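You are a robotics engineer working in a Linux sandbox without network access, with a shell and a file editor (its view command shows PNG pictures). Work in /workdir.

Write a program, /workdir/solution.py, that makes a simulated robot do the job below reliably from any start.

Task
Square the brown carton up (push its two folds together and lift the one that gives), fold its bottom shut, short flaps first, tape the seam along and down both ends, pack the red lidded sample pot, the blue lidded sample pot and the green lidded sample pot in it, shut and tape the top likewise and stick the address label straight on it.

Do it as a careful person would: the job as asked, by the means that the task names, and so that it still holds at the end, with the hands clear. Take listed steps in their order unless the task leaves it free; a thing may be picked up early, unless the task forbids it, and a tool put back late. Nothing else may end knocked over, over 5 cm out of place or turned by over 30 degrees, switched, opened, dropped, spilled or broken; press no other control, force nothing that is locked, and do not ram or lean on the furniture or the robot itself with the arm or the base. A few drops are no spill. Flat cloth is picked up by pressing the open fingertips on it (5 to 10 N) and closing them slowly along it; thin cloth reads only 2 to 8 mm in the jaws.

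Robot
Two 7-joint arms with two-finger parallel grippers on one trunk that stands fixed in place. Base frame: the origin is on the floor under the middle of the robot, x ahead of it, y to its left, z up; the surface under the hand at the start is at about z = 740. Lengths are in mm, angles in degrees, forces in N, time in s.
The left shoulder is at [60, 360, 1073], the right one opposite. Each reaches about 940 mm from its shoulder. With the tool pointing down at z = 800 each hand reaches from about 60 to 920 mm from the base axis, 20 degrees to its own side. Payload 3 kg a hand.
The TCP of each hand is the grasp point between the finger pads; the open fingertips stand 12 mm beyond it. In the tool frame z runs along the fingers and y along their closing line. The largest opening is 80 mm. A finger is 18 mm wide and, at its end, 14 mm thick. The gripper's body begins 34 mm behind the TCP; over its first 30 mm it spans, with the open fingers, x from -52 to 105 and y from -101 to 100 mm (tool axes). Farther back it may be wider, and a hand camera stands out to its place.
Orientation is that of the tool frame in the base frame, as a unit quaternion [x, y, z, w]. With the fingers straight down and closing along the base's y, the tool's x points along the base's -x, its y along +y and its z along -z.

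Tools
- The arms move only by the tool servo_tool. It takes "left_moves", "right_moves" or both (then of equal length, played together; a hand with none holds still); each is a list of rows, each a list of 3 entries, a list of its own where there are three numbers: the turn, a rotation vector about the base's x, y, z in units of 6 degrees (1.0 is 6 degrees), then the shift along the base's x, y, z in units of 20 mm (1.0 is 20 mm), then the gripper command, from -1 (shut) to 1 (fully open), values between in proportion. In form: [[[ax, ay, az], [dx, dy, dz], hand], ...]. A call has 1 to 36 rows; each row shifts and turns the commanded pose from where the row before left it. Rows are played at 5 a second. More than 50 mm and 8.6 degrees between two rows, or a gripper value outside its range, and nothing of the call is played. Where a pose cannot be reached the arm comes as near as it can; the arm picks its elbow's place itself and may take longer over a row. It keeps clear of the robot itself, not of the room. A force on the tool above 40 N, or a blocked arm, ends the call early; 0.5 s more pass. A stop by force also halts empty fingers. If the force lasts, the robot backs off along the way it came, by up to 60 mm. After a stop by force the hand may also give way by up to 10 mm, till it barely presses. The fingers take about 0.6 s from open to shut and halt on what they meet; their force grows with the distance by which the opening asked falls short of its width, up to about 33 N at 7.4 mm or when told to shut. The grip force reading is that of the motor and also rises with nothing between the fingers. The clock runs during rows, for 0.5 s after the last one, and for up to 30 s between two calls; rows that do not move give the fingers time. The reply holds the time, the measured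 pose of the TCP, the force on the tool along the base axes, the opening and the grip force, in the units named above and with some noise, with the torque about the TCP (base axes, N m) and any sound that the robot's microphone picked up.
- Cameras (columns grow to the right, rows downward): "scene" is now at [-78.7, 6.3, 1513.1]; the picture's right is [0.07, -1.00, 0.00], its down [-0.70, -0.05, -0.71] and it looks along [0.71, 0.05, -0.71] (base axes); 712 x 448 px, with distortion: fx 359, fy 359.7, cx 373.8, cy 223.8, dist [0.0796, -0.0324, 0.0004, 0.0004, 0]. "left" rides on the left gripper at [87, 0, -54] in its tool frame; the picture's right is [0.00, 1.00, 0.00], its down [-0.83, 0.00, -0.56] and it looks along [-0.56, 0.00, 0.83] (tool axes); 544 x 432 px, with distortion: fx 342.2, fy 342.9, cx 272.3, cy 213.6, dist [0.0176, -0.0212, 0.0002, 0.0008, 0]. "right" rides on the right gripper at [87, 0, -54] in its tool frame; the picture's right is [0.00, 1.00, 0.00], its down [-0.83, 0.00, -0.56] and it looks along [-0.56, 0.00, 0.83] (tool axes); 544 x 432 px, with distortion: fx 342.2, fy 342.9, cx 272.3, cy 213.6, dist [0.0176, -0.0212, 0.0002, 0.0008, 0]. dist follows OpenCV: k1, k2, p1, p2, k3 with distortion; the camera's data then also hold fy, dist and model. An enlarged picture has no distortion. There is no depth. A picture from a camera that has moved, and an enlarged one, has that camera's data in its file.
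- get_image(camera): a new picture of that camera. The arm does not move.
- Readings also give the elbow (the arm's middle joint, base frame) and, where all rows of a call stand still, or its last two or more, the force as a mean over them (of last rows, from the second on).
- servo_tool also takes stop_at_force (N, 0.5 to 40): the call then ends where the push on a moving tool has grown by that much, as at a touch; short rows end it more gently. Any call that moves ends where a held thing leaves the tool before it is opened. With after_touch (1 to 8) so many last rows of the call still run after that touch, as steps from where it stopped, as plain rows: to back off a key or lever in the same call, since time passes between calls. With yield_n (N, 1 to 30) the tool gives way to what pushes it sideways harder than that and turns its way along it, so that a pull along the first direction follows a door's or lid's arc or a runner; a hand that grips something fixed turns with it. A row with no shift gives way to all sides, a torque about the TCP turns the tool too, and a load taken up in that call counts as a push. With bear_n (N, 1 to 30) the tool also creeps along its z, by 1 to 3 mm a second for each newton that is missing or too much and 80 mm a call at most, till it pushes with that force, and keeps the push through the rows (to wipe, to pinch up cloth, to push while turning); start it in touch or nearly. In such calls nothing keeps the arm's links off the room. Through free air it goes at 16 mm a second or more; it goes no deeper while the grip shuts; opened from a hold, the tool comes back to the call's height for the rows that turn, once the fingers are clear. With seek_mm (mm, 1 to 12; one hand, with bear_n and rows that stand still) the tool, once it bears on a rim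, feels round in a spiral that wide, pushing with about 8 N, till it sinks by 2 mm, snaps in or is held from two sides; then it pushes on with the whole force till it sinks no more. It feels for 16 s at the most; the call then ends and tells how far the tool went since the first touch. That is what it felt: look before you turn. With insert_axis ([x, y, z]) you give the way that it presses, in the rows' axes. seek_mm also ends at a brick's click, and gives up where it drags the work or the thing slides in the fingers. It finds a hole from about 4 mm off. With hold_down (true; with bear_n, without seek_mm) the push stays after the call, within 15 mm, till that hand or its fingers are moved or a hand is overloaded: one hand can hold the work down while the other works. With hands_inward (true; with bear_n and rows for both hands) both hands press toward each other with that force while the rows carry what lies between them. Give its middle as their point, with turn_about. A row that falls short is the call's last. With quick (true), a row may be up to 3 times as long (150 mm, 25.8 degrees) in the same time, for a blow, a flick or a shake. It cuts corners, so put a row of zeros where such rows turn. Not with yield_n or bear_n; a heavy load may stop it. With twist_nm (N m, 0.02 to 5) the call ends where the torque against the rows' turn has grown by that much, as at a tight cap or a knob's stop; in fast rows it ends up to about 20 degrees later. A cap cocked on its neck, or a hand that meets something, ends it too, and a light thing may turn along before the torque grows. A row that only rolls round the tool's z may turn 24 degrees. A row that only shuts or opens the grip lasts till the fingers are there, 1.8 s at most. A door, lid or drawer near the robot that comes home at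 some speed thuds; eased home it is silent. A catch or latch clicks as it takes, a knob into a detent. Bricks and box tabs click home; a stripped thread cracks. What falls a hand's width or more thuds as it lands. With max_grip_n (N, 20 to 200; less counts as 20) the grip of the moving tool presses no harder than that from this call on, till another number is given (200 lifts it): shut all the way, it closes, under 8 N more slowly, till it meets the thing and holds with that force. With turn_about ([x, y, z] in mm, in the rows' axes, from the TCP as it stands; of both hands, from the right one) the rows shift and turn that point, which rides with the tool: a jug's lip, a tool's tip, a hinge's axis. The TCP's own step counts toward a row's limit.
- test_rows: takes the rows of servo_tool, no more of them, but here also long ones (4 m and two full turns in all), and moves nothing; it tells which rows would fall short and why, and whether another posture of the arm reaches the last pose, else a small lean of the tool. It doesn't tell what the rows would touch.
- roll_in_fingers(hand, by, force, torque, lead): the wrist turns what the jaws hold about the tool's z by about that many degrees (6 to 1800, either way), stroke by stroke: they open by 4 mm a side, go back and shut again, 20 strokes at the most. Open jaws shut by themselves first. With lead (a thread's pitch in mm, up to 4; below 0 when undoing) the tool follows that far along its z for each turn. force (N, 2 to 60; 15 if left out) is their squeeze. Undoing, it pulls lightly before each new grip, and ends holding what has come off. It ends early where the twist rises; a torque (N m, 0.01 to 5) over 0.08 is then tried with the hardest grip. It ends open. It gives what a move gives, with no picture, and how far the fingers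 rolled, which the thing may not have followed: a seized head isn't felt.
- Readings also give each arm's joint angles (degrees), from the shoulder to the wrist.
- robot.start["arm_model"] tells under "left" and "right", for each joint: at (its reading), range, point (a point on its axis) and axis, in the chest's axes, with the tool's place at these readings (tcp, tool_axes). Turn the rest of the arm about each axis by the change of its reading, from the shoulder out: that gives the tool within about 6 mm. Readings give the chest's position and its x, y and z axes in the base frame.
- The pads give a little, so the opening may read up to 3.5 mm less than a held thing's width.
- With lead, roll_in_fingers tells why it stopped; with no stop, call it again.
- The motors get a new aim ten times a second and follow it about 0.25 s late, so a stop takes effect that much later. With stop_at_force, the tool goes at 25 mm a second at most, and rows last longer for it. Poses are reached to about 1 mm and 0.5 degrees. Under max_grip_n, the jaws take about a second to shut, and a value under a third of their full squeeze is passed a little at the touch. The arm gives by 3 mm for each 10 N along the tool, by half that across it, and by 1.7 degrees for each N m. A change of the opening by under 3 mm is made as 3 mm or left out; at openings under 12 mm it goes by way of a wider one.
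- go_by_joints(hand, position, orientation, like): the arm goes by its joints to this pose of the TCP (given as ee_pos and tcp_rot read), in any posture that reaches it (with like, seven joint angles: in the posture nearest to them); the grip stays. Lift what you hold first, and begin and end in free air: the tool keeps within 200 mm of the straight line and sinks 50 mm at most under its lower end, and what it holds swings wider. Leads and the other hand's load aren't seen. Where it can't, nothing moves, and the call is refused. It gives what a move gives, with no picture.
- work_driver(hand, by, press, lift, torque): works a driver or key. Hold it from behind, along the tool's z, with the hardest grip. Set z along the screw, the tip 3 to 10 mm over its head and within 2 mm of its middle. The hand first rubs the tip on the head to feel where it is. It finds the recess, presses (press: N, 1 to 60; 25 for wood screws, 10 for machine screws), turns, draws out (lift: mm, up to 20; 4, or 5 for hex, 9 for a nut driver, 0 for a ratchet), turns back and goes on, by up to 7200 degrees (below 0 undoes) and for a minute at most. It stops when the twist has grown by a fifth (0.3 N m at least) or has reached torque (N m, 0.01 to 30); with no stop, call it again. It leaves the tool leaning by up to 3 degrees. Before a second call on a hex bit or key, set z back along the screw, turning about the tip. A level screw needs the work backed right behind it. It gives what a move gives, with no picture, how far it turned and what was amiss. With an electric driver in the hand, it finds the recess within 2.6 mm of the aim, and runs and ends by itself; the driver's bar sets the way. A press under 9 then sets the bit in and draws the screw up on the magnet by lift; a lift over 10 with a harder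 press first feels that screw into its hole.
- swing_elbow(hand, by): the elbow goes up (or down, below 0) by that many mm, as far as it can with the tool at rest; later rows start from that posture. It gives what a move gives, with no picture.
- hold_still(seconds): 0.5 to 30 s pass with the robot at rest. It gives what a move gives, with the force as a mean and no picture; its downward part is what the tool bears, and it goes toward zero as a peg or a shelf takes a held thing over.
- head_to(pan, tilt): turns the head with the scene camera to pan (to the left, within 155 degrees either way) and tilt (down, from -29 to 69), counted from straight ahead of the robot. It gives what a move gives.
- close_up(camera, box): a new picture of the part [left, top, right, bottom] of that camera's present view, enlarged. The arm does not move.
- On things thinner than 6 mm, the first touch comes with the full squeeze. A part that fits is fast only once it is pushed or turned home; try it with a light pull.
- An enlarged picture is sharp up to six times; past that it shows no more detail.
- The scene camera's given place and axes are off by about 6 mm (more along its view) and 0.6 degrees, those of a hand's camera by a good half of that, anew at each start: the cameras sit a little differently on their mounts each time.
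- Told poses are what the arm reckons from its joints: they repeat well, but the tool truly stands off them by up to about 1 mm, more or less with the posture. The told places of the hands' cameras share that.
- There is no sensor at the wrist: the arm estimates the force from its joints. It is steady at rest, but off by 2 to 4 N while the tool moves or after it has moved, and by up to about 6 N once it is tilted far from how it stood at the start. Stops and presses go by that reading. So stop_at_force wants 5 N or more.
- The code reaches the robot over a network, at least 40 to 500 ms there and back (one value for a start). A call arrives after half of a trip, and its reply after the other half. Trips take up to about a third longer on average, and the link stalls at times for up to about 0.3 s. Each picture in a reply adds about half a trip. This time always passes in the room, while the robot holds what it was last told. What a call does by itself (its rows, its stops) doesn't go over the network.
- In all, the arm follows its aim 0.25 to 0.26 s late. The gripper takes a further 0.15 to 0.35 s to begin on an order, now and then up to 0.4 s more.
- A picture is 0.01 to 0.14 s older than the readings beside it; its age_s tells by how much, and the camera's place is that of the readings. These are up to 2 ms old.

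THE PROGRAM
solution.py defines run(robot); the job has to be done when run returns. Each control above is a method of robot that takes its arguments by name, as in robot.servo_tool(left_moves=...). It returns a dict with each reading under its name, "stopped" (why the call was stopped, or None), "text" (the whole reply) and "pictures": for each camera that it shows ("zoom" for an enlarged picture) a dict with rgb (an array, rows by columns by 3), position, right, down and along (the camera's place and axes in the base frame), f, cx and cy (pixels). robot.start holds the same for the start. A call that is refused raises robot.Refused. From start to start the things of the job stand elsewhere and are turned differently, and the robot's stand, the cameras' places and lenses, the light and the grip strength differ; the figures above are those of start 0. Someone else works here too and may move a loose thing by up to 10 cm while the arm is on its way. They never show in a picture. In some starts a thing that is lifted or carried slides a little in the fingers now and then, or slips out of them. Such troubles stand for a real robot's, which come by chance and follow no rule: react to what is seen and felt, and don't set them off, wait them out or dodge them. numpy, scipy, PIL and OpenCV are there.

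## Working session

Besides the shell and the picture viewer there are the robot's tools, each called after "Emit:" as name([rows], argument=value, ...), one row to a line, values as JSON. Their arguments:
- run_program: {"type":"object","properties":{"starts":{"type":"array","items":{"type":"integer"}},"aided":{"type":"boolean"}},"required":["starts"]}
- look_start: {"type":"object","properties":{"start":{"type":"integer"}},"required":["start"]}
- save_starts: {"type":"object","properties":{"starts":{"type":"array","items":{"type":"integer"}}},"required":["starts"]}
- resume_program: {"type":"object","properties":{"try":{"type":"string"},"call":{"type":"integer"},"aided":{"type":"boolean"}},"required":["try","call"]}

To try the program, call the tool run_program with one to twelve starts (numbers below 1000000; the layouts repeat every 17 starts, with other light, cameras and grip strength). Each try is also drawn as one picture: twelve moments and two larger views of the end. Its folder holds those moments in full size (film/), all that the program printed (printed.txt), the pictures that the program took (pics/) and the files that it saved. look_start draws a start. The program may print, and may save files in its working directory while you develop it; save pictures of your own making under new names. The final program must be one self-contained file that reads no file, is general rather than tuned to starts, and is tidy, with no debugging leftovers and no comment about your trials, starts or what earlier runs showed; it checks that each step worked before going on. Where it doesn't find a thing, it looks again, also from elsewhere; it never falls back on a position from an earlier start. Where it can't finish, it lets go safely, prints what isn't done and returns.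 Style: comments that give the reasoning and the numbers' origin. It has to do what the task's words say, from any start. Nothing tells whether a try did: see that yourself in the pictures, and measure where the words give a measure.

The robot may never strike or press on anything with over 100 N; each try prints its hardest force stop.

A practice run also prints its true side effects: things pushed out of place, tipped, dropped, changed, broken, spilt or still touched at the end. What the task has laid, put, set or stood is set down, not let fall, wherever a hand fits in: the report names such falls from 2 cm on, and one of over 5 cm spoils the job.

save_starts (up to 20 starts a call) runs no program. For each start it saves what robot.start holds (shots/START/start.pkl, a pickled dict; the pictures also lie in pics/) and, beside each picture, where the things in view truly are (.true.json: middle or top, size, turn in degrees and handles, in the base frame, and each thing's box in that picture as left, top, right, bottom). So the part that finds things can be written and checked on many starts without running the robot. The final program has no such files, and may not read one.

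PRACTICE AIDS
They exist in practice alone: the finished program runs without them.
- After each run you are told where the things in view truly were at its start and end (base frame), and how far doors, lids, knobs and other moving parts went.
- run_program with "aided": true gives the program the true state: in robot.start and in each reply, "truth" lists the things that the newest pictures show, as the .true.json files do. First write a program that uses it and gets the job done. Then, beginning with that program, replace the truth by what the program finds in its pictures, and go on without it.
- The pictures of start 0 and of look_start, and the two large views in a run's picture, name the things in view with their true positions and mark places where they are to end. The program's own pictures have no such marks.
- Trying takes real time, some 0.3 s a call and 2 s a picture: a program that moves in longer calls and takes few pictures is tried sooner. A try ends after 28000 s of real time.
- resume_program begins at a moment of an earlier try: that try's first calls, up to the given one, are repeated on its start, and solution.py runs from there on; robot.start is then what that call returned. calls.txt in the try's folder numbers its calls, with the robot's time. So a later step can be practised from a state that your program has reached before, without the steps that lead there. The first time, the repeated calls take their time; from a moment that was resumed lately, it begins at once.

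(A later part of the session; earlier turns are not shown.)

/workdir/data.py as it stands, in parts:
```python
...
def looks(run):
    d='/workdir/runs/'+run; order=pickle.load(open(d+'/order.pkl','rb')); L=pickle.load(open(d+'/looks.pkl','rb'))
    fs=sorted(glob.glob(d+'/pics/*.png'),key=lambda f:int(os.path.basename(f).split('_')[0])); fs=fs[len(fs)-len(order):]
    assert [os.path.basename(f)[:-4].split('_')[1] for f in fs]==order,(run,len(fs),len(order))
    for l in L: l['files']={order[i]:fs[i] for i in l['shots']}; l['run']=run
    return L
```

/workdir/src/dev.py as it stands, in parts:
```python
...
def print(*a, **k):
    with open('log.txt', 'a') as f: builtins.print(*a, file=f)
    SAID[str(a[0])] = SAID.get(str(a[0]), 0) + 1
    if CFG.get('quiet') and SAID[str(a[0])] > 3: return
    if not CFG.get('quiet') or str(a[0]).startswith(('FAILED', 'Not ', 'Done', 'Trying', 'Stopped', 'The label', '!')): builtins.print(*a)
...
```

```bash
cd /workdir && sed -n '1466,1484p' solution.py | grep -n "roll(" | awk -F: '{print $1+1465, substr($2,1,70)}'; for s in 29 30 32; do echo "== $s"; awk '$1==5||$1==10{p=1} $1==6{p=0} p' runs/110_start$s/log.txt | grep "heard\|gun mid\|in hand\|Trying\|shut and\|FAILED" | sed "s/('lay_strip', //; s/ FL.*\] \[/ [/; s/  */ /g; s/ in hand held/ est/; s/ q 0.*//" | cut -c1-70; done
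```

```text
1469         top = roll((124, 10, -15), (113, 19, -15), (101, 19, -15), (99
1471         top |= roll((30, 9, -10)); self.snap('gun mid')
1473         top |= roll((-50, 9, 0), (-90, 9, 0), (-100, 10, 0))
1476         top |= roll((-112, 13, 0), *np.linspace((-122, 6, 20), (-124, 
1478             near = roll((-122, -10, 86), (x, -10, 86), (x, tail, 86))
1481         roll((-130, tail, 60), (-140, -26, 40), (-150, -10, 20), (-140
== 29
5 shut and tape the bottom [call 88 t185]
 est [-0.4 -0.4 1.8]
! slid gun mid [-4.5 -1. 0.9] y 1 22.4 [610.0, -76.0, 866.0]
 heard 137 1481) snap
 est [18.9 -0.4 1.1]
10 shut and tape the top [call 248 t530]
 est [-2.7 0.3 1.9]
Trying again: the tape does not take on the far wall.
 est [-3.4 -1.5 1.5]
 heard 347 1469) snap, rip
! slid gun mid [-5.8 -0.5 1.9] y 2 22.4 [603.0, -75.0, 797.0]
 heard 356 1481) snap
 est [-7.7 -0.5 1.8]
Trying again: the tape does not take on the far wall.
 est [-2.2 0.6 1.7]
FAILED 10 (Failed(Failed('the tape does not take on the far wall')), [
== 30
5 shut and tape the bottom [call 88 t191]
 est [-0.9 0.6 1.4]
! slid gun mid [-2.4 0.1 1.3] y 0 22.0 [605.0, -92.0, 866.0]
 heard 135 1481) snap
 est [-3.5 1. 0.6]
10 shut and tape the top [call 245 t534]
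 est [-4.2 2.3 1.8]
 heard 291 1469) snap, rip
 gun mid [-5.6 0.4 1.7] y -0 22.0 [605.0, -91.0, 797.0]
 heard 301 1481) snap
 est [-6.5 5. 1.7]
 heard 306 1469) snap, rip
 gun mid [-7. 0.8 1.8] y -0 22.0 [605.0, -91.0, 797.0]
 heard 314 1481) snap
 est [-9.9 7.6 1.5]
Trying again: the tape does not run along the seam from wall to wall i
 est [-9.2 9. 12. ]
 heard 364 1469) snap, rip
 gun mid [-9. 2.2 12.2] y -0 22.0 [606.0, -91.0, 797.0]
 est [-10.6 10. 11.8]
 heard 378 1461) snap
 heard 380 1469) snap, rip
 gun mid [-11. 2.2 12.4] y -0 22.0 [606.0, -91.0, 797.0]
 heard 389 1481) rip, snap
 est [-16.5 10.7 11.7]
Trying again: the tape does not run along the seam from wall to wall i
 est [-1.7 1.1 1.2]
 heard 441 1469) snap, rip
 gun mid [-3.4 0.1 1.1] y 0 22.0 [607.0, -91.0, 797.0]
 heard 450 1481) snap
 est [-5.7 -0. 1. ]
 heard 455 1469) snap, rip
 gun mid [-5.1 0.2 1.2] y 0 22.0 [608.0, -91.0, 797.0]
 heard 463 1481) snap
 est [-7.5 -1.9 0.9]
FAILED 10 (Failed(Failed('the tape does not run along the seam from wa
== 32
5 shut and tape the bottom [call 88 t192]
 est [-2.3 -1.3 6.1]
! slid gun mid [-8.6 -0.1 5.8] y 4 23.0 [607.0, -105.0, 866.0]
 heard 139 1481) snap
 est [-8.8 -0.1 4.3]
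10 shut and tape the top [call 257 t560]
 est [-8.2 -0.6 16.9]
 heard 303 1469) snap, rip
 gun mid [-8. 1.7 17. ] y 1 22.1 [607.0, -103.0, 797.0]
 heard 314 1481) snap
 est [-10.3 1.5 16. ]
 heard 323 1469) snap, rip
! slid gun mid [-16.9 1.8 15.5] y 3 23.0 [608.0, -103.0, 797.0]
 heard 330 1481) snap
 est [-21.3 0.9 15.4]
Trying again: the tape does not run along the seam from wall to wall i
 est [-1.7 0.3 5.5]
 heard 384 1469) snap, rip
! slid gun mid [-8.5 -1.1 5.2] y 3 23.0 [609.0, -104.0, 797.0]
 heard 392 1478) rip, rip, snap, rip
 heard 393 1481) snap
 est [-12.1 0.6 5.6]
 heard 400 1469) snap, rip
! slid gun mid [-13.4 -0. 5.8] y 0 22.1 [610.0, -104.0, 797.0]
 est [-14.4 -1.3 5.8]
 heard 411 ('return_gun', 1441) snap
Trying again: the tape does not run along the seam from wall to wall i
 est [-0.1 2. 1.6]
! slid gun mid [-4.7 -0.7 1.6] y 2 22.7 [610.0, -104.0, 797.0]
 heard 469 1478) rip, rip, snap, rip
 heard 470 1481) snap
 est [-4.8 3.9 1.7]
FAILED 10 (Failed(Failed('the tape does not take on the far wall')), [
```

```bash
cd /workdir && python3 - <<'P'
import pickle,glob
seen={}
for d in sorted(glob.glob('runs/0[89]*_start*')+glob.glob('runs/1*_start*')):
    try: L=pickle.load(open(d+'/looks.pkl','rb'))
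    except Exception: continue
    g=[l['read']['right_gripper_force'] for l in L if l['kind']=='gun aside']
    if g: seen[int(d.split('start')[1])]=g[0]
print(sorted(seen.items(),key=lambda x:x[1]))
for s in (29,32):
    L=pickle.load(open('runs/110_start%d/looks.pkl'%s,'rb')); print([(l['kind'],l['n']) for l in L if 'gun' in l['kind']][:12])
P
./lg 110_start29 10 12 150;  ./lg 110_start32 10 12 150
```

```text
[(18, 19.8), (32, 20.2), (29, 20.9), (27, 22.3), (30, 22.7), (21, 25.0), (26, 27.0), (3, 28.6), (17, 28.6), (22, 32.2), (20, 33.1), (15, 33.8), (14, 34.1), (33, 34.2), (23, 35.0), (16, 35.2), (19, 35.3), (31, 37.2), (6, 37.8), (24, 42.0), (25, 43.9), (28, 44.2)]
[('gun lifted', 118), ('gun aside', 120), ('inspect_gun', 121), ('gun mid', 130), ('gun aside', 138), ('inspect_gun', 139), ('gun lifted', 287), ('gun aside', 289), ('inspect_gun', 290), ('gun lifted', 337), ('gun aside', 339), ('inspect_gun', 340)]
[('gun lifted', 118), ('gun aside', 120), ('inspect_gun', 121), ('gun mid', 132), ('gun aside', 140), ('inspect_gun', 141), ('gun lifted', 295), ('gun aside', 297), ('inspect_gun', 298), ('gun mid', 305), ('gun aside', 315), ('inspect_gun', 316)]
10 shut and tape the top [call 248 t530]
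 look shut_in_turn bottom [603.5 -2.9 -3.4 93.1 90. 90. 90. -65.1] err [-0.3 0.1 -0. 0.5 0. 0. -0.3 -1.2] q 0.54
 look hold_seam bottom [603.5 -3.4 -3.3 92.9 90. 90. 41.2 90. ] err [-0.3 -0.4 0. 0.3 0. 0. 0.3 -0.3] q 0.53
 look hold_seam bottom [602.7 -2.8 -3. 93.3 90. 90. 90. 90. ] err [-1.1 0.1 0.2 0.8 0. 0. -0.3 -0.3] q 0.62
 joints right [-33.9, -10.2, 35.9, 126.6, 6.5, 61.9, -1.3] -> [1.4, -8.3, 1.9, 126.8, 0.5, 61.4, 3.1] off [-0.5 -0.1 -0.1] 1.8s 
 find approach tape gun [ 628.6 -366. 2. ] err [-0.4 -0. -0. ] q 0.81 best 0.62
 still tape gun [ 630.7 -366.4 2.3] err [ 1.7 -0.4 0.3] q 0.68 d 2.1
 gun lifted [-0.6 -0.7 0.1] y -0 22.1 FL [-1.5 4.3 17.8] [603.0, -75.0, 797.0]
 gun aside [-1.8 -1. 1.1] y -0 22.1 FL [-2.2 4.4 18.8] [603.0, -75.0, 797.0]
 in hand held [-2.7 0.3 1.9] q 0.54
 roller moved 6.0
Trying again: the tape does not take on the far wall.
10 shut and tape the top [call 257 t560]
 look shut_in_turn bottom [606. -32. -1.9 93. 90. 90. 90. -64.8] err [ 0. -1. -0.2 0.6 0. 0. -0.3 -1.4] q 0.51
 look hold_seam bottom [605.8 -31.5 -1.8 93.1 90. 90. 40. 90. ] err [-0.2 -0.5 -0.2 0.6 0. 0. -0.2 -0.3] q 0.55
 look hold_seam bottom [605.8 -32.8 -1.5 92.7 90. 90. 90. 90. ] err [-0.2 -1.8 0.2 0.2 0. 0. -0.3 -0.3] q 0.59
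 find approach tape gun [ 609.7 -390.3 5.2] err [ 0.7 -1.3 0.2] q 0.85 best 0.75
 still tape gun [ 611.5 -390.2 5.2] err [ 2.5 -1.2 0.2] q 0.75 d 1.7
! slid gun lifted [-4.6 0.8 12.4] y 1 22.1 FL [-0.5 0.1 18.2] [607.0, -103.0, 797.0]
! slid gun aside [-6.5 1.4 16.3] y 0 22.1 FL [-0.9 -0.1 19. ] [607.0, -103.0, 797.0]
 in hand held [-8.2 -0.6 16.9] q 0.52
! roller moved 49.6
 heard 303 ('lay_strip', 1469) snap, rip
 gun mid [-8. 1.7 17. ] y 1 22.1 FL [ 0.2 -0.6 18.2] [607.0, -103.0, 797.0]
```

```bash
cd /workdir && wc -l src/*.py && cat mk && ls runs | tail -20
```

```text
  235 src/a_base.py
  517 src/b_eyes.py
  872 src/c_job.py
  191 src/dev.py
 1815 total
#!/bin/bash
# mk [truth] [stop=N] [from RUN STAGE] | final
cd /workdir
python3 - "$@" <<'P'
import sys,json,glob,pickle
a=sys.argv[1:]; cfg={}
src=''.join(open('src/'+f).read() for f in ('a_base.py','b_eyes.py','c_job.py'))
SNAPS={"grip), self.return_gun":'gun lifted',"before = replace(self.gun, hand=self.arms.aim['right'])":'gun aside','top |= roll((30, 9, -10))':'gun mid','Pose(R=frame.R @ tilted @ R)])':'pot held'}
if 'final' not in a:
    for k,v in SNAPS.items(): assert src.count(k)==1,k; src=src.replace(k,k+'; self.snap(%r)'%v)
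    src+=open('src/dev.py').read()
for i,x in enumerate(a):
    if x in('truth','joints','quiet'): cfg[x]=1
    if '=' in x: k,v=x.split('='); cfg[k]=float(v)
    if x=='from':
        r=(a[i+1]+':*').split(':'); d=glob.glob('runs/%03d_start%s'%(int(r[0]),r[1]))[0]; cfg['state']='/workdir/%s/state%02d.pkl'%(d,int(a[i+2]))
        print('resume',d[5:],'call',pickle.load(open(cfg['state'],'rb'))['n'])
json.dump(cfg,open('cfg.json','w')); open('solution.py','w').write(src); compile(src,'s','exec')
P
101_start18
101_start27
101_start28
101_start29
101_start30
101_start31
102_start18
103_start18
104_start30
105_start30
106_start30
107_start30
108_start18
109_start30
110_start18
110_start27
110_start29
110_start30
110_start32
110_start33
```

```bash
cd /workdir && cat src/a_base.py
```

```text
"""Squares a flat carton, tapes its bottom, packs three pots, tapes its top and labels it.

Lengths are in mm, angles in degrees, forces in N.
"""
from collections import namedtuple
from contextlib import suppress
from dataclasses import dataclass, replace
from itertools import product

import cv2
import numpy as np
from scipy.spatial.transform import Rotation

X, Y, Z = np.eye(3)
SIDE = {'left': 1, 'right': -1}      # sign of y on each hand's own side

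TABLE = 740.0
BOARD_TOP = TABLE + 8

# The carton, as measured: inside length and width, card thickness, flap height, and the distance
# of the flaps' creases from the middle of the walls (the short flaps fold in under the long ones).
LENGTH, WIDTH, CARD, FLAP = 200.0, 140.0, 3.5, 70.0
LONG_CREASE, SHORT_CREASE = 55.5, 51.75
HALF_L, HALF_W = (LENGTH + CARD) / 2, (WIDTH + CARD) / 2      # from the axis to the creases
CREASE_Z = {'flaps': TABLE + 71 + 2 * LONG_CREASE, 'bottom': TABLE + CARD / 2 + 2 * LONG_CREASE}
FLAT_LEFT, FLAT_RIGHT = -101.0, 241.0     # the flat carton's folds, from the middle of its lower wall

POT_RADIUS, POT_HEIGHT = 24.0, 43.0
HANDLE_HEIGHT = 29.0                      # of the middle of the tape gun's handle where it lies
FEEDER_TOP = BOARD_TOP + 75
LABEL_LENGTH, LABEL_WIDTH = 100.0, 76.0

# The gripper: the fingertips stand TIP beyond the TCP and are 2 * FINGER wide and THICK thick.
TIP, FINGER, THICK = 12.5, 9.0, 14.0
CAMERA_AT = np.array([87.0, 0, -54])


class Failed(Exception):
    """A step did not go as planned."""


class OutOfReach(Failed):
    """A joint came to its end on the way."""


def require(condition, trouble):
    if not condition:
        raise Failed(trouble)


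# ---------------------------------------------------------------------------------------- geometry

def vec(*values):
    return np.array(values, float)


def unit(v):
    return np.asarray(v, float) / np.linalg.norm(v)


def cosd(angle):
    return np.cos(np.radians(angle))


def sind(angle):
    return np.sin(np.radians(angle))


def rot(axis, angle):
    return Rotation.from_rotvec(np.radians(angle) * axis).as_matrix()


def turn_of(R):
    """Rotation vector in degrees."""
    return np.degrees(Rotation.from_matrix(R).as_rotvec())


def nearest(angle, wanted, period):
    """The angle, changed by whole periods to lie as near as it can to the wanted one."""
    return wanted + (angle - wanted + period / 2) % period - period / 2


def steps(first, last, step):
    return np.linspace(first, last, max(2, int(np.ceil(abs(last - first) / step)) + 1))


def down(camera):
    """Fingers straight down, with the hand camera (the tool's x) on the given level side."""
    return np.column_stack([camera, np.cross(-Z, camera), -Z])


def leaning(side, angle, camera):
    """As down(), with the wrist leaning to the left (side 1) or right (side -1)."""
    return rot(X, -side * angle) @ down(camera)


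DOWN = down(-X)

# A waypoint of the TCP; what is left out stays as it was.
Pose = namedtuple('Pose', 'p R gap', defaults=(None, None, None))


class Frame:
    """Axes that stand on the table, turned by yaw about the vertical."""

    def __init__(self, origin, yaw):
        self.origin, self.R = np.asarray(origin, float), rot(Z, yaw)

    def point(self, x, y, z):
        return self.origin + self.R @ vec(x, y, z)

    def local(self, point):
        return self.R.T @ (point - self.origin)

    def tips(self, at, R, gap, x=0.0, y=0.0):
        """The pose that brings the point (x, y) of the fingertips' plane to a place in this frame."""
        R = self.R @ R
        return Pose(self.point(*at) - R @ vec(x, y, TIP), R, gap)


def shifted(pose, by):
    return pose._replace(p=pose.p + by)


# -------------------------------------------------------------------------------------------- arms

class Arms:
    """Moves the hands through waypoints and keeps track of what they were last told."""

    def __init__(self, robot):
        self.robot = robot
        self.read = robot.start
        self.sounds = []
        self.aim = {hand: Pose(self.place(hand), self.attitude(hand), 80.0) for hand in SIDE}

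    def place(self, hand):
        return np.array(self.read[hand + '_ee_pos'], float)

    def attitude(self, hand):
        return Rotation.from_quat(self.read[hand + '_tcp_rot']).as_matrix()

    def force(self, hand):
        return np.array(self.read[hand + '_force'], float)

    def torque(self, hand):
        return np.array(self.read[hand + '_wrist_torque'], float)

    def gap(self, hand):
        return self.read[hand + '_finger_gap']

    def call(self, tool, **arguments):
        self.read = getattr(self.robot, tool)(**arguments)
        for line in self.read['text'].split('\n'):
            if line.startswith('heard:'):
                self.sounds += [sound.strip() for sound in line[6:].split(',')]
        return self.read

    def adopt(self, hand):
        """Takes the measured pose for the commanded one, as the robot does after a stop."""
        self.aim[hand] = Pose(self.place(hand), self.attitude(hand), self.aim[hand].gap)

    def reached(self, hand, pose, first, last):
        """How far the hand has come on a path: the value for which pose(value) is nearest to it."""
        return min(steps(first, last, 1), key=lambda value: np.linalg.norm(pose(value).p - self.place(hand)))

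    def go_by_joints(self, hand, pose, like):
        """Takes the hand through free air to a pose, in the posture nearest to the given joint angles."""
        reply = self.call('go_by_joints', hand=hand, position=pose.p.tolist(), like=list(like),
                          orientation=Rotation.from_matrix(pose.R).as_quat().tolist())
        self.aim[hand] = pose._replace(gap=self.aim[hand].gap)
        if np.linalg.norm(self.place(hand) - pose.p) > 2.5:
            self.adopt(hand)
        require(not reply['stopped'], reply['stopped'])

    def unwind(self, hand, limit):
        """Near the shoulder, the arm's first and third joints wind up against each other till one of
        them is at its end. Past the limit they are turned back, which needs free air round the hand."""
        joints = self.read[hand + '_joint angles']
        if max(abs(joints[0]), abs(joints[2])) > limit:
            self.go_by_joints(hand, self.aim[hand], [0, 0, 0, joints[3], 0, 60, joints[6]])

    def move(self, step=40, turn=8, may_stop=False, **arguments):
        """Plays left= and/or right= (a Pose or a list of them) in rows of at most step mm and turn
        degrees. Returns whether the robot stopped early, which is an error unless may_stop is set."""
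        paths = {hand: arguments.pop(hand) for hand in SIDE if hand in arguments}
        paths = {hand: [path] if isinstance(path, Pose) else path for hand, path in paths.items()}
        aim, rows = dict(self.aim), {hand: [] for hand in paths}
        for index in range(max(map(len, paths.values()))):
            goals = {}
            for hand, path in paths.items():
                given = path[index] if index < len(path) else Pose()
                goals[hand] = Pose(*(old if new is None else new for old, new in zip(aim[hand], given)))
            count = max(self._rows_needed(aim[hand], goals[hand], step, turn) for hand in paths)
            for hand in paths:
                rows[hand] += self._rows(aim[hand], goals[hand], count)
            aim.update(goals)
        for first in range(0, max(map(len, rows.values())), 36):
            batch = {hand + '_moves': rows[hand][first:first + 36] for hand in paths}
            reply = self.call('servo_tool', **batch, **arguments)
            short = 'short by' in reply['text']
            if reply['stopped'] or short:
                self.aim = aim
                for hand in SIDE if reply['stopped'] else paths:      # a stop also slackens the other hand
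                    self.adopt(hand)
                if not reply['stopped']:
                    raise OutOfReach('a pose was out of reach')
                require(may_stop, reply['stopped'])
                return True
        self.aim = aim
        return False

    def both(self, pose, values, **arguments):
        """Moves both hands through pose(side, value) for each of the values."""
        paths = {hand: [pose(side, *np.atleast_1d(value)) for value in values] for hand, side in SIDE.items()}
        return self.move(**paths, **arguments)

    def nudge(self, hand, by, **arguments):
        return self.move(**{hand: shifted(self.aim[hand], by)}, **arguments)

    @staticmethod
    def _rows_needed(start, goal, step, turn):
        angle = np.linalg.norm(turn_of(goal.R @ DOWN.T) - turn_of(start.R @ DOWN.T))
        return max(1, int(np.ceil(max(np.linalg.norm(goal.p - start.p) / step, angle / turn) - 1e-6)))

    @staticmethod
    def _rows(start, goal, count):
        # Attitudes are blended as turns away from DOWN, so the wrist always rolls through the middle
        # of its range and never the other way round into its stop.
        turns = np.linspace(turn_of(start.R @ DOWN.T), turn_of(goal.R @ DOWN.T), count + 1)
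        attitudes = Rotation.from_rotvec(np.radians(turns))
        turns = np.degrees((attitudes[1:] * attitudes[:-1].inv()).as_rotvec())
        shift = (goal.p - start.p) / count
        return [[(turn / 6).tolist(), (shift / 20).tolist(), goal.gap / 40 - 1] for turn in turns]
```

```bash
cd /workdir && sed -n 1,440p src/c_job.py
```

```text
# --------------------------------------------------------------------------------------------- job

PARK = {'left': Pose(vec(560, 380, 1080), DOWN, 80.0), 'right': Pose(vec(560, -330, 1080), DOWN, 80.0)}

# Postures (joint angles): at rest with the elbow up, and the left arm with its elbow out to the side.
AT_REST = (0, -8, 0, 127, 0, 62, 0)
ELBOW_OUT = (-70, 65, 68, 130, -115, 35, -10)

# Where the work is done, ahead of the robot: near enough for the gun to reach round the far end, and so
# near the table's edge that the hands stay clear of the leaflet behind and can get low at the near end.
SQUARING_X, STATION_X, FINAL_X = 575.0, 605.0, 660.0

# Places (x, y) in the carton, then heading and tilt of the pot as it is set down and the lean of the
# fingers on it: chosen so that the wide gripper clears the walls, the open flaps and the earlier pots.
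POT_SLOTS = {'red': (42, -38, -17.5, -22, 20), 'blue': (47, 22, 33.5, -21, 14), 'green': (-48, 0, -28, 17, 19)}
CARTON_FLOOR = TABLE + 7.5

# The gun is held this far ahead of the middle of its handle: as near to its weight as the roll lets the fingers.
GUN_GRIP = 62.0
ROLLER = vec(234.8 - GUN_GRIP, -33.1, 2.5)        # from there, in the gun's axes

# The leaflet shows the label beside the middle of the top; this far aside, it ends 5 mm inside the edge.
LABEL_ASIDE = 30.0

ALL_SHUT = dict.fromkeys(FLAPS, SHUT)


def view_pose(target, heading, tilt, distance):
    """The pose whose camera looks at the target along a heading, tilt degrees off the vertical. The part
    of the picture that the fingers leave free is centred 27 degrees off the tool's axis."""
    R = rot(Z, heading) @ rot(Y, 27 - tilt) @ DOWN
    return Pose(target - R @ (CAMERA_AT + distance * vec(-sind(27), 0, cosd(27))), R, 80.0)


class Job:
    """Every step starts from what was last seen and ends with a check, so a failed one can be done again."""

    def __init__(self, robot):
        self.arms = Arms(robot)
        self.eyes = Eyes(self.arms)
        self.carton = self.expected = self.board = self.feeder = None
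        self.loose = {}             # the gun and the pots that are not packed yet, by name
        self.gun = None             # how the tape gun sits in the right hand
        self.station = None         # where the squared carton is worked on
        self.release = None         # how to put down what the hands carry just now

    def plan(self):
        return [('find the things', self.survey),
                ('square the carton', self.square),
                ('stand the carton bottom up', self.stand_up),
                ('fold the short bottom flaps', self.fold_bottom_ends),
                ('turn the seam toward the robot', self.turn_lengthwise),
                ('shut and tape the bottom', self.seal),
                ('turn the carton over', self.turn_over),
                ('open the top flaps', self.splay),
                ('pack the pots', self.pack),
                ('fold the short top flaps', self.fold_top_ends),
                ('shut and tape the top', self.seal),
                ('lay the label on', self.lay_label),
                ('press the label down', self.press_label),
                ('push the carton back from the edge', self.push_back)]

    def attempt(self, step, tries=3):
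        for left in reversed(range(tries)):
            try:
                return step()
            except (Failed, self.arms.robot.Refused) as trouble:
                self.let_go()
                require(left, trouble)
                print(f'Trying again: {trouble}.')
                if self.station:
                    self.look(self.expected, flaps=FLAPS)

    def let_go(self):
        """Puts down what is carried and takes both hands clear. A stop on the way does not hinder the rest."""
        release, self.release = self.release, None
        for action in filter(None, (release, self.park)):
            for _ in range(2):
                with suppress(Failed, self.arms.robot.Refused):
                    action()
                    break

    # ---- getting about and looking

    def park(self, *hands):
        """Takes hands up and out to their own sides, and only there turns them back."""
        arms, hands = self.arms, hands or tuple(SIDE)
        paths = {}
        for hand in hands:
            p = arms.aim[hand].p
            up = vec(min(p[0], 720), p[1] + 30 * SIDE[hand], max(p[2], 1050))
            out = vec(PARK[hand].p[0], (up[1] + PARK[hand].p[1]) / 2, max(up[2], 1080))
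            paths[hand] = [Pose(up), Pose(out), PARK[hand]]
        try:
            arms.move(**paths)
        except OutOfReach:      # the hands are up by now, but a wrist has wound itself up
            for hand in hands:
                arms.go_by_joints(hand, PARK[hand], AT_REST)
        for hand in hands:
            arms.unwind(hand, 30)

    def look(self, expected, hands=tuple(SIDE), flaps=()):
        """Finds the carton, either as expected or still as it was, and the named flaps at any angle."""
        eyes, target, views = self.eyes, expected.middle(), []
        self.expected = expected
        for heading, tilt in ((55, 40), (105, 38), (75, 50)):
            self.arms.move(**{hand: view_pose(target, -heading * SIDE[hand], tilt, 410) for hand in hands})
            views += eyes.take(hands, None if views else target)
            if len(views) < 3:      # one hand has to look from two sides to tell a shift from a shear
                continue
            guesses = [expected, self.carton]
            if expected.rests_on == 'side':     # the folds may have sprung back to any angle
                guesses += [replace(expected, shear=shear) for shear in (8.0, 16.0, 25.0, 45.0, 57.0, 70.0)]
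            carton = eyes.find(guesses, views) or eyes.find(guesses, views, 144, 48)
            if carton:
                if carton.rests_on in CREASE_Z:
                    carton = replace(carton, **{name: flap_angle(carton, name, views) for name in flaps})
                (self.carton,), _ = eyes.refine([carton], views, learn=len(hands) == 2)
                for hand in hands if len(hands) == 2 else ():
                    self.arms.unwind(hand, 90)
                return self.carton
        raise Failed('the carton is not to be seen')

    def others(self, thing):
        return [solid for other in (self.carton, *self.loose.values()) if other.name != thing.name
                for solid in other.solids()]

    def seek(self, thing, hand):
        """Finds a thing that is not where it was: it may have been moved by 100 mm, or have dropped."""
        target = thing.frame(BOARD_TOP + 30).origin
        self.park(hand)
        for heading, tilt in ((0, 15), (60, 25), (-40, 25)):
            self.arms.move(**{hand: view_pose(target, -heading * SIDE[hand], tilt, 400)})
            seen = self.eyes.find([thing], self.eyes.take([hand], target, 300), 168, 48, self.others(thing))
            if seen:
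                foot = BOARD_TOP if self.board.bears(seen) else TABLE
                return seen if isinstance(seen, Feeder) else replace(seen, foot=foot)
        raise Failed(f'the {thing.name} is not to be seen')

    def approach(self, hand, thing, poses, posture=None):
        """Takes the hand along poses(thing) and looks from each, since someone may move the thing while
        the arm is on its way. It is measured from all but the last, which is too near to show it whole.
        If a posture is given, the arm takes it up in the free air over the last pose."""
        for _ in range(4):
            *far, _ = poses(thing)
            for stage in range(len(far)):
                self.arms.move(**{hand: poses(thing)[stage]})
                seen = self.eyes.find([thing], self.eyes.take([hand]), fixed=self.others(thing))
                if not seen:
                    break
                thing = seen
            else:
                last = poses(thing)[-1]
                if posture:
                    self.arms.go_by_joints(hand, shifted(last, 140 * Z), posture)
                self.arms.move(**{hand: last}, step=25)
                if self.eyes.still_there(thing, self.eyes.take([hand]), self.others(thing)):
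                    return thing
            thing = self.seek(thing, hand)
        raise Failed(f'the {thing.name} does not stay in its place')

    def pick(self, name, grip_of, width, heights):
        """Lifts the gun or a pot through those heights with the right hand, again if it slips out. Returns
        the grip's pose at the place where it lay at first, since it belongs there."""
        arms, home = self.arms, None
        for _ in range(4):
            thing = self.loose[name] = self.approach(
                'right', self.loose[name], lambda thing: [shifted(grip_of(thing), up * Z) for up in (130, 38)])
            grip, home = grip_of(thing), home or thing
            if not arms.move(right=grip, step=5, stop_at_force=15, may_stop=True):
                arms.move(right=Pose(gap=0))
                if abs(arms.gap('right') - width) < 3:
                    arms.move(right=[Pose(grip.p + up * Z) for up in heights], step=20, may_stop=True)
                    if abs(arms.gap('right') - width) < 3:
                        self.loose[name] = home
                        return grip_of(home)
            print(f'Trying again: the {name} is not in the hand.')
            arms.move(right=Pose(gap=grip.gap))
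            arms.move(right=Pose(grip.p + heights[-1] * Z))
        raise Failed(f'the {name} cannot be picked up')

    def put_back(self, grip, lift):
        """Sets what the right hand carries down where it was taken, by touch."""
        arms, held = self.arms, grip._replace(gap=None)
        self.release = None
        if arms.gap('right') > 10:      # else it has slipped out on the way
            arms.move(right=[shifted(held, lift * Z), shifted(held, 30 * Z)])
            arms.move(right=shifted(held, -5 * Z), step=4, stop_at_force=6, may_stop=True)
            arms.move(right=Pose(gap=grip.gap))
            arms.move(right=shifted(grip, 150 * Z), step=20)

    def top_frame(self):
        """Level with the upper long creases, x ahead and y to the left along the carton's sides."""
        carton = self.carton
        return Frame((carton.x, carton.y, CREASE_Z[carton.rests_on]), nearest(carton.yaw, 0, 90))

    def survey(self):
        """Finds everything on the table. Fitting the large things to views from many sides also tells how
        the cameras sit on their mounts, which the small things and all later looks depend on."""
        arms, eyes = self.arms, self.eyes
        table, reach = vec(700, 0, TABLE + 20), (204, 564)

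        def everywhere(guess, views):
            seen = eyes.find([guess], views, reach, 54)
            require(seen, f'the {guess.name} is not to be seen')
            return seen

        arms.call('head_to', pan=0, tilt=45)
        self.park()
        if self.carton:     # a second try: from elsewhere
            arms.move(**{hand: view_pose(table + side * 280 * Y, -30 * side, 25, 420) for hand, side in SIDE.items()})
        self.carton = Carton(*table[:2], -90, 'side', FLAT)
        overview = eyes.take(SIDE, table, 480)
        large = [search(guess, overview, reach, 54)[0] for guess in (self.carton, Board(*table[:2]), Feeder(*table[:2]))]
        large, _ = eyes.refine(large, overview, blurs=(8, 8, 6, 6, 4, 4, 3, 3))
        middle, views = large[0].middle(), list(overview)
        middle[:2] = np.clip(middle[:2], (550, -150), (780, 200))
        for heading, tilt, distance, aside in ((0, 27, 330, 150), (50, 40, 420, 0), (95, 35, 380, 0)):
            arms.move(**{hand: view_pose(middle + side * aside * Y, -heading * side, tilt, distance)
                         for hand, side in SIDE.items()})
            views += eyes.take(SIDE)
        views += eyes.take((), middle)
        blurs = (8, 6, 5, 4, 3, 3, 2, 2, 1.5, 1.5, 1, 1, 1)
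        large, shares = eyes.refine(large, views, blurs=blurs)
        for thing, share in zip(large, shares):
            require(share > 0.25, f'the {thing.name} is not to be seen')
        (self.carton, self.board, self.feeder), _ = eyes.refine(large, views, blurs=blurs, learn=True)
        for guess in (Gun(*table[:2]), *(Pot(*table[:2], colour=colour) for colour in POT_SLOTS)):
            self.loose[guess.name] = everywhere(guess, overview)
        # The station leaves the open flaps room beside the board. If that puts it far to the left, the
        # carton is turned toward the right shoulder, so that the gun still reaches its far end.
        y = self.board_edge() + 190
        self.station = Thing(STATION_X, y, -np.clip((y + 30) / 10, 0, 12))
        self.expected = self.carton

    def board_edge(self):
        """The y of the board's left edge, beside the place of work."""
        board = self.board
        return board.y + 115 / cosd(board.yaw) + (SQUARING_X - board.x) * np.tan(np.radians(board.yaw))

    # ---- squaring

    def square(self):
        if self.carton.shear < 25:
            self.slide_flat()
            self.push_folds()
            require(self.carton.shear > 25, 'the carton stayed flat')
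        if self.carton.shear < 70:
            self.overfold()
            require(self.carton.shear > 70, 'the carton sprang back')

    def slide_flat(self):
        """Drags the flat carton straight, with just a finger's room between its right fold and the board."""
        arms, start = self.arms, self.carton
        goal = replace(start, x=SQUARING_X, y=self.board_edge() + 29 + FLAT_RIGHT, yaw=-90.0, shear=FLAT)

        def press(side, part, height):
            # The two layers are 7 and 8 mm thick under the hands, so a height of 4 presses with about 8 N.
            x, y, yaw = (getattr(start, name) * (1 - part) + getattr(goal, name) * part for name in ('x', 'y', 'yaw'))
            along = -60 if side > 0 else 200
            return Frame((x, y, TABLE), yaw).tips((along, 0, height + (side < 0)), down(side * X), 0)

        arms.both(press, [(0, 200), (0, 25)])
        arms.both(press, [(0, 4)], step=5)
        require(self.eyes.still_there(start, self.eyes.take(SIDE, start.middle())), 'the carton was moved')
        arms.both(press, [(1, 4)], step=8, turn=2)
        arms.both(press, [(1, 40), (1, 250)])
        require(self.look(goal).apart(goal) < 15, 'the carton did not slide to its place')

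    def push_folds(self):
        """Pushes the two folds together and lifts the right one, which gives, along its arc. The left fold
        lies on the table; it follows to the right, which keeps the rising wall's hands off the feeder."""
        arms, frame = self.arms, self.carton.frame()
        near, gap, first, top = -28, 16, max(self.carton.shear, FLAT), 84

        def slide(angle):
            return np.interp(angle, [max(first, 20), 55, top], [0, 36, 50])

        def force(angle):
            # Only friction lifts the fold: it needs a hard push at first and less as the walls gain leverage.
            return np.interp(angle, [6, 11, 20, 32, 47], [33, 28, 20, 13, 5])

        def squeeze(angle):
            return force(angle) / 2.4 + slack       # the arms give by about 2.4 N a millimetre

        def left(angle, off=0.0, up=0.0):
            lean = np.interp(angle, [45, top], [0, 28])
            # The fingertips stay 3 mm clear of the table as they slide: in touch with it they can jam.
            rise = 2 * FINGER * sind(lean)
            x = FLAT_LEFT + squeeze(angle) + slide(angle) - CARD * sind(angle) + rise / np.tan(np.radians(angle))
            z = np.interp(angle, [11, 25], [2, 3]) + rise
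            return frame.tips((x - off, near, z + up), rot(Y, -lean) @ down(-X), gap, x=-FINGER)

        def right(angle, off=0.0, up=0.0):
            x = FLAT_RIGHT - squeeze(angle) + slide(angle) + WIDTH * (cosd(angle) - 1) + CARD * sind(angle)
            # The tips meet the fold just under its crease, 8.4 mm up: pushed lower down, it stays shut.
            z = 5.5 + WIDTH * (sind(angle) - sind(FLAT))
            return frame.tips((x + off, near, z + up), down(-X), gap, x=FINGER)

        def push():
            return (arms.force('right') - arms.force('left')) @ frame.R[:, 0] / 2

        def sweep(angles, loose=False):
            ways = [(a, (squeeze(a) + 3) * loose) for a in angles]
            arms.move(left=[left(*way) for way in ways], right=[right(*way) for way in ways])

        slack = -force(first) / 2.4 - 6
        arms.move(left=[left(first, 0, 250), left(first, 0, 20)], right=[right(first, 0, 250), right(first, 0, 20)])
        arms.move(left=left(first), right=right(first), step=5)
        self.release = lambda: sweep(steps(arms.reached('right', right, first, top), first, 3), loose=True)
        free, slack = push(), -3.0
        for _ in range(3):
            arms.move(left=left(first), right=right(first), step=3)
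            missing = force(first) - (push() - free)
            if missing < 1.5:
                break
            slack += min(missing / 2.4, 4)
        self.expected = replace(self.carton, y=self.carton.y - 20, shear=12.0)
        sweep([a for a in np.r_[steps(FLAT, 11, 0.7), steps(11, 41, 2.5)[1:]] if a > first])
        require(push() - free < 17, 'the carton stayed flat')
        self.expected = replace(self.carton, y=self.carton.y - 46, shear=34.0)
        sweep(steps(41, top, 3)[1:])
        self.release = None
        # The stiff folds spring back to about a third of the way; the right hand lets them down gently.
        arms.move(right=[right(a, slide(top) - slide(a) + (top - a) * 0.15) for a in steps(top - 4, 34, 4)])
        arms.move(left=left(top, 2, 15), right=right(34, 50, 25), step=10)
        arms.move(left=left(top, 2, 250), right=right(34, 50, 180))
        self.look(self.expected)

    def overfold(self):
        """Folds the carton well past square, so that it springs back to square. The right hand holds its
        raised corner between both fingers and presses it down, so the carton shears instead of tipping."""
        arms, frame, rest = self.arms, self.carton.frame(), self.carton.shear
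        firm_at, top = 85, 136
        travel = max(0, self.carton.y - self.board_edge() - 154)      # to the right, for room to fold over

        def slide(angle):
            return np.interp(angle, [rest, max(66, rest + 5)], [0, travel]) - LENGTH / 2

        def backstop(angle, off=0.0, up=0.0):
            # The fingertips stay on one spot, 23 mm up the wall: sliding upward they would lift the carton.
            lean = np.interp(angle, [40, 72], [0, 35])
            z = CARD + 23 * sind(angle) + CARD * cosd(angle)
            x = slide(angle) + 23 * cosd(angle) - CARD * sind(angle) + 1.5
            x -= off + 1.2 * max(0, angle - 87)
            return frame.tips((x, -28, z + up), rot(Y, -lean) @ down(-X), 16, x=-FINGER)

        def corner(angle, press, off=0.0):
            # One fingertip lies on the upper wall and the other 25 mm down the side wall.
            tilt = np.degrees(np.arcsin((CARD + 25 * sind(angle) + CARD * cosd(angle)) / 80))
            x = LENGTH + WIDTH * cosd(angle) + CARD * sind(angle)
            z = CARD + WIDTH * sind(angle) - CARD * cosd(angle)
            x -= min(25 * cosd(angle), 25 * sind(angle) * np.tan(np.radians(tilt))) + 4
            z -= 25 * sind(angle) + press
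            return frame.tips((x + slide(angle) + off, 0, z), rot(Y, tilt) @ down(-Y), 80, y=-40)

        def press(angle):
            return np.interp(angle, [94, 108, 125], [depth, 0.7 * depth, 3])

        def let_back():
            # The folds spring back by about 50 degrees from wherever they were bent to.
            reached = arms.reached('right', lambda angle: corner(angle, 0), rest, top)
            back = max(rest, reached - 46)
            arms.move(right=[corner(a, 0, slide(reached) - slide(a)) for a in steps(reached, back, 3.5)])
            arms.nudge('right', frame.R @ vec(15, 0, 30), step=8)
            arms.nudge('right', frame.R @ vec(65, 0, 100))

        arms.move(left=backstop(rest, 12, 250), right=corner(rest, -150, 12))
        arms.move(left=backstop(rest, 12, 40), right=corner(rest, -40, 12))
        arms.move(left=backstop(rest, 12), right=corner(rest, -3, 12), step=12)
        self.expected = replace(self.carton, y=self.carton.y - travel + 6, shear=80.0)
        self.release = let_back
        free, depth = arms.force('right')[2], 5.0
        angles = steps(rest, firm_at, 3)
        arms.move(left=[backstop(a) for a in angles],
                  right=[corner(a, np.interp(a, [60, firm_at], [-4, 0])) for a in angles])
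        for _ in range(3):      # 22 N on top gives the table enough grip once the left hand has to leave
            arms.move(right=corner(firm_at, depth), step=1.5)
            missing = 22 - (arms.force('right')[2] - free)
            if missing < 2.5:
                break
            depth += min(missing / 2.6, 5)
        angles = steps(firm_at, 100, 1.5)
        arms.move(left=[backstop(a) for a in angles], right=[corner(a, press(a)) for a in angles])
        arms.move(left=[backstop(100, 25, 10), backstop(100, 50, 260)], step=20)
        arms.move(right=[corner(a, press(a)) for a in steps(100, top, 2)])
        self.release = None
        let_back()
        self.look(self.expected)

    # ---- turning the carton about

    def tumble(self, start, goal, half, offset, pitch, lift, sag=0.0):
        """Clamps the carton between both hands and sets it down a quarter turn forward. Start and goal are
        (x, y, z, yaw) of its middle; the fingertips press half mm from there, at offset (x, z)."""
        arms = self.arms

        def clamp(side, part, out, up=0.0, across=0.0):
            x, y, _, yaw = vec(*start) * (1 - part) + vec(*goal) * part
            z = np.interp(part, [0, .15, .4, .7, 1], [start[2], start[2] + 50, lift, lift, goal[2] + 25])
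            pitched = rot(Y, np.interp(part, [.08, .92], [0, 90]))
            at = pitched @ vec(offset[0], 0, offset[1]) + vec(0, side * (half + out) + across, up)
            R = pitched @ rot(Y, pitch) @ leaning(side, 50, -side * Y)
            return Frame((x, y, z), yaw).tips(at, R, 50, x=FINGER)

        def set_down():
            drop = max(arms.aim['left'].p[2] - TABLE - 60, 0)
            arms.move(**{hand: shifted(arms.aim[hand], -drop * Z) for hand in SIDE}, stop_at_force=8, may_stop=True)
            arms.move(**{hand: shifted(arms.aim[hand], side * 25 * Y) for hand, side in SIDE.items()}, step=8)

        arms.both(clamp, [(0, 70, 170, sag), (0, 35, 60, sag)])
        arms.both(clamp, [(0, 15, 0, sag)], step=20)
        arms.both(clamp, [(0, -4)], step=4)         # about 8 N a side
        self.release = set_down
        arms.both(clamp, [(part, -4) for part in steps(0, 1, 1 / 24)[1:]])
        arms.both(clamp, [(1, -4, -25), (1, 10, -25)], step=5)
        self.release = None
        arms.both(clamp, [(1, 20, 40), (1, 70, 160)])

    def stand_up(self):
        carton, station = self.carton, self.station
        if carton.rests_on == 'side':
            self.expected = Carton(station.x, station.y, 90.0, 'flaps')
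            # What is left of the shear has moved the upper walls aside; the clamp pushes them back.
            self.tumble((carton.x, carton.y, TABLE + WIDTH / 2 + CARD, carton.yaw + 90),
                        (station.x, station.y, TABLE + FLAP + LONG_CREASE, 0),
                        LENGTH / 2 + CARD, (0, 20), -45, 905, sag=-90 / np.tan(np.radians(carton.shear)))
            require(self.look(self.expected).rests_on == 'flaps', 'the carton did not stand up')

    def turn_lengthwise(self):
        """Turns the carton on the table by a standing long flap."""
        arms, station = self.arms, self.station
        start = vec(self.carton.x, self.carton.y, nearest(self.carton.yaw - 90, 45, 180))
        goal = vec(station.x, station.y, station.yaw + 90)

        def hold(part, gap, up=0.0):
            x, y, yaw = start * (1 - part) + goal * part
            return Frame((x, y, CREASE_Z['flaps']), yaw).tips((-HALF_W, 0, 45 + up), down(Y), gap)
```

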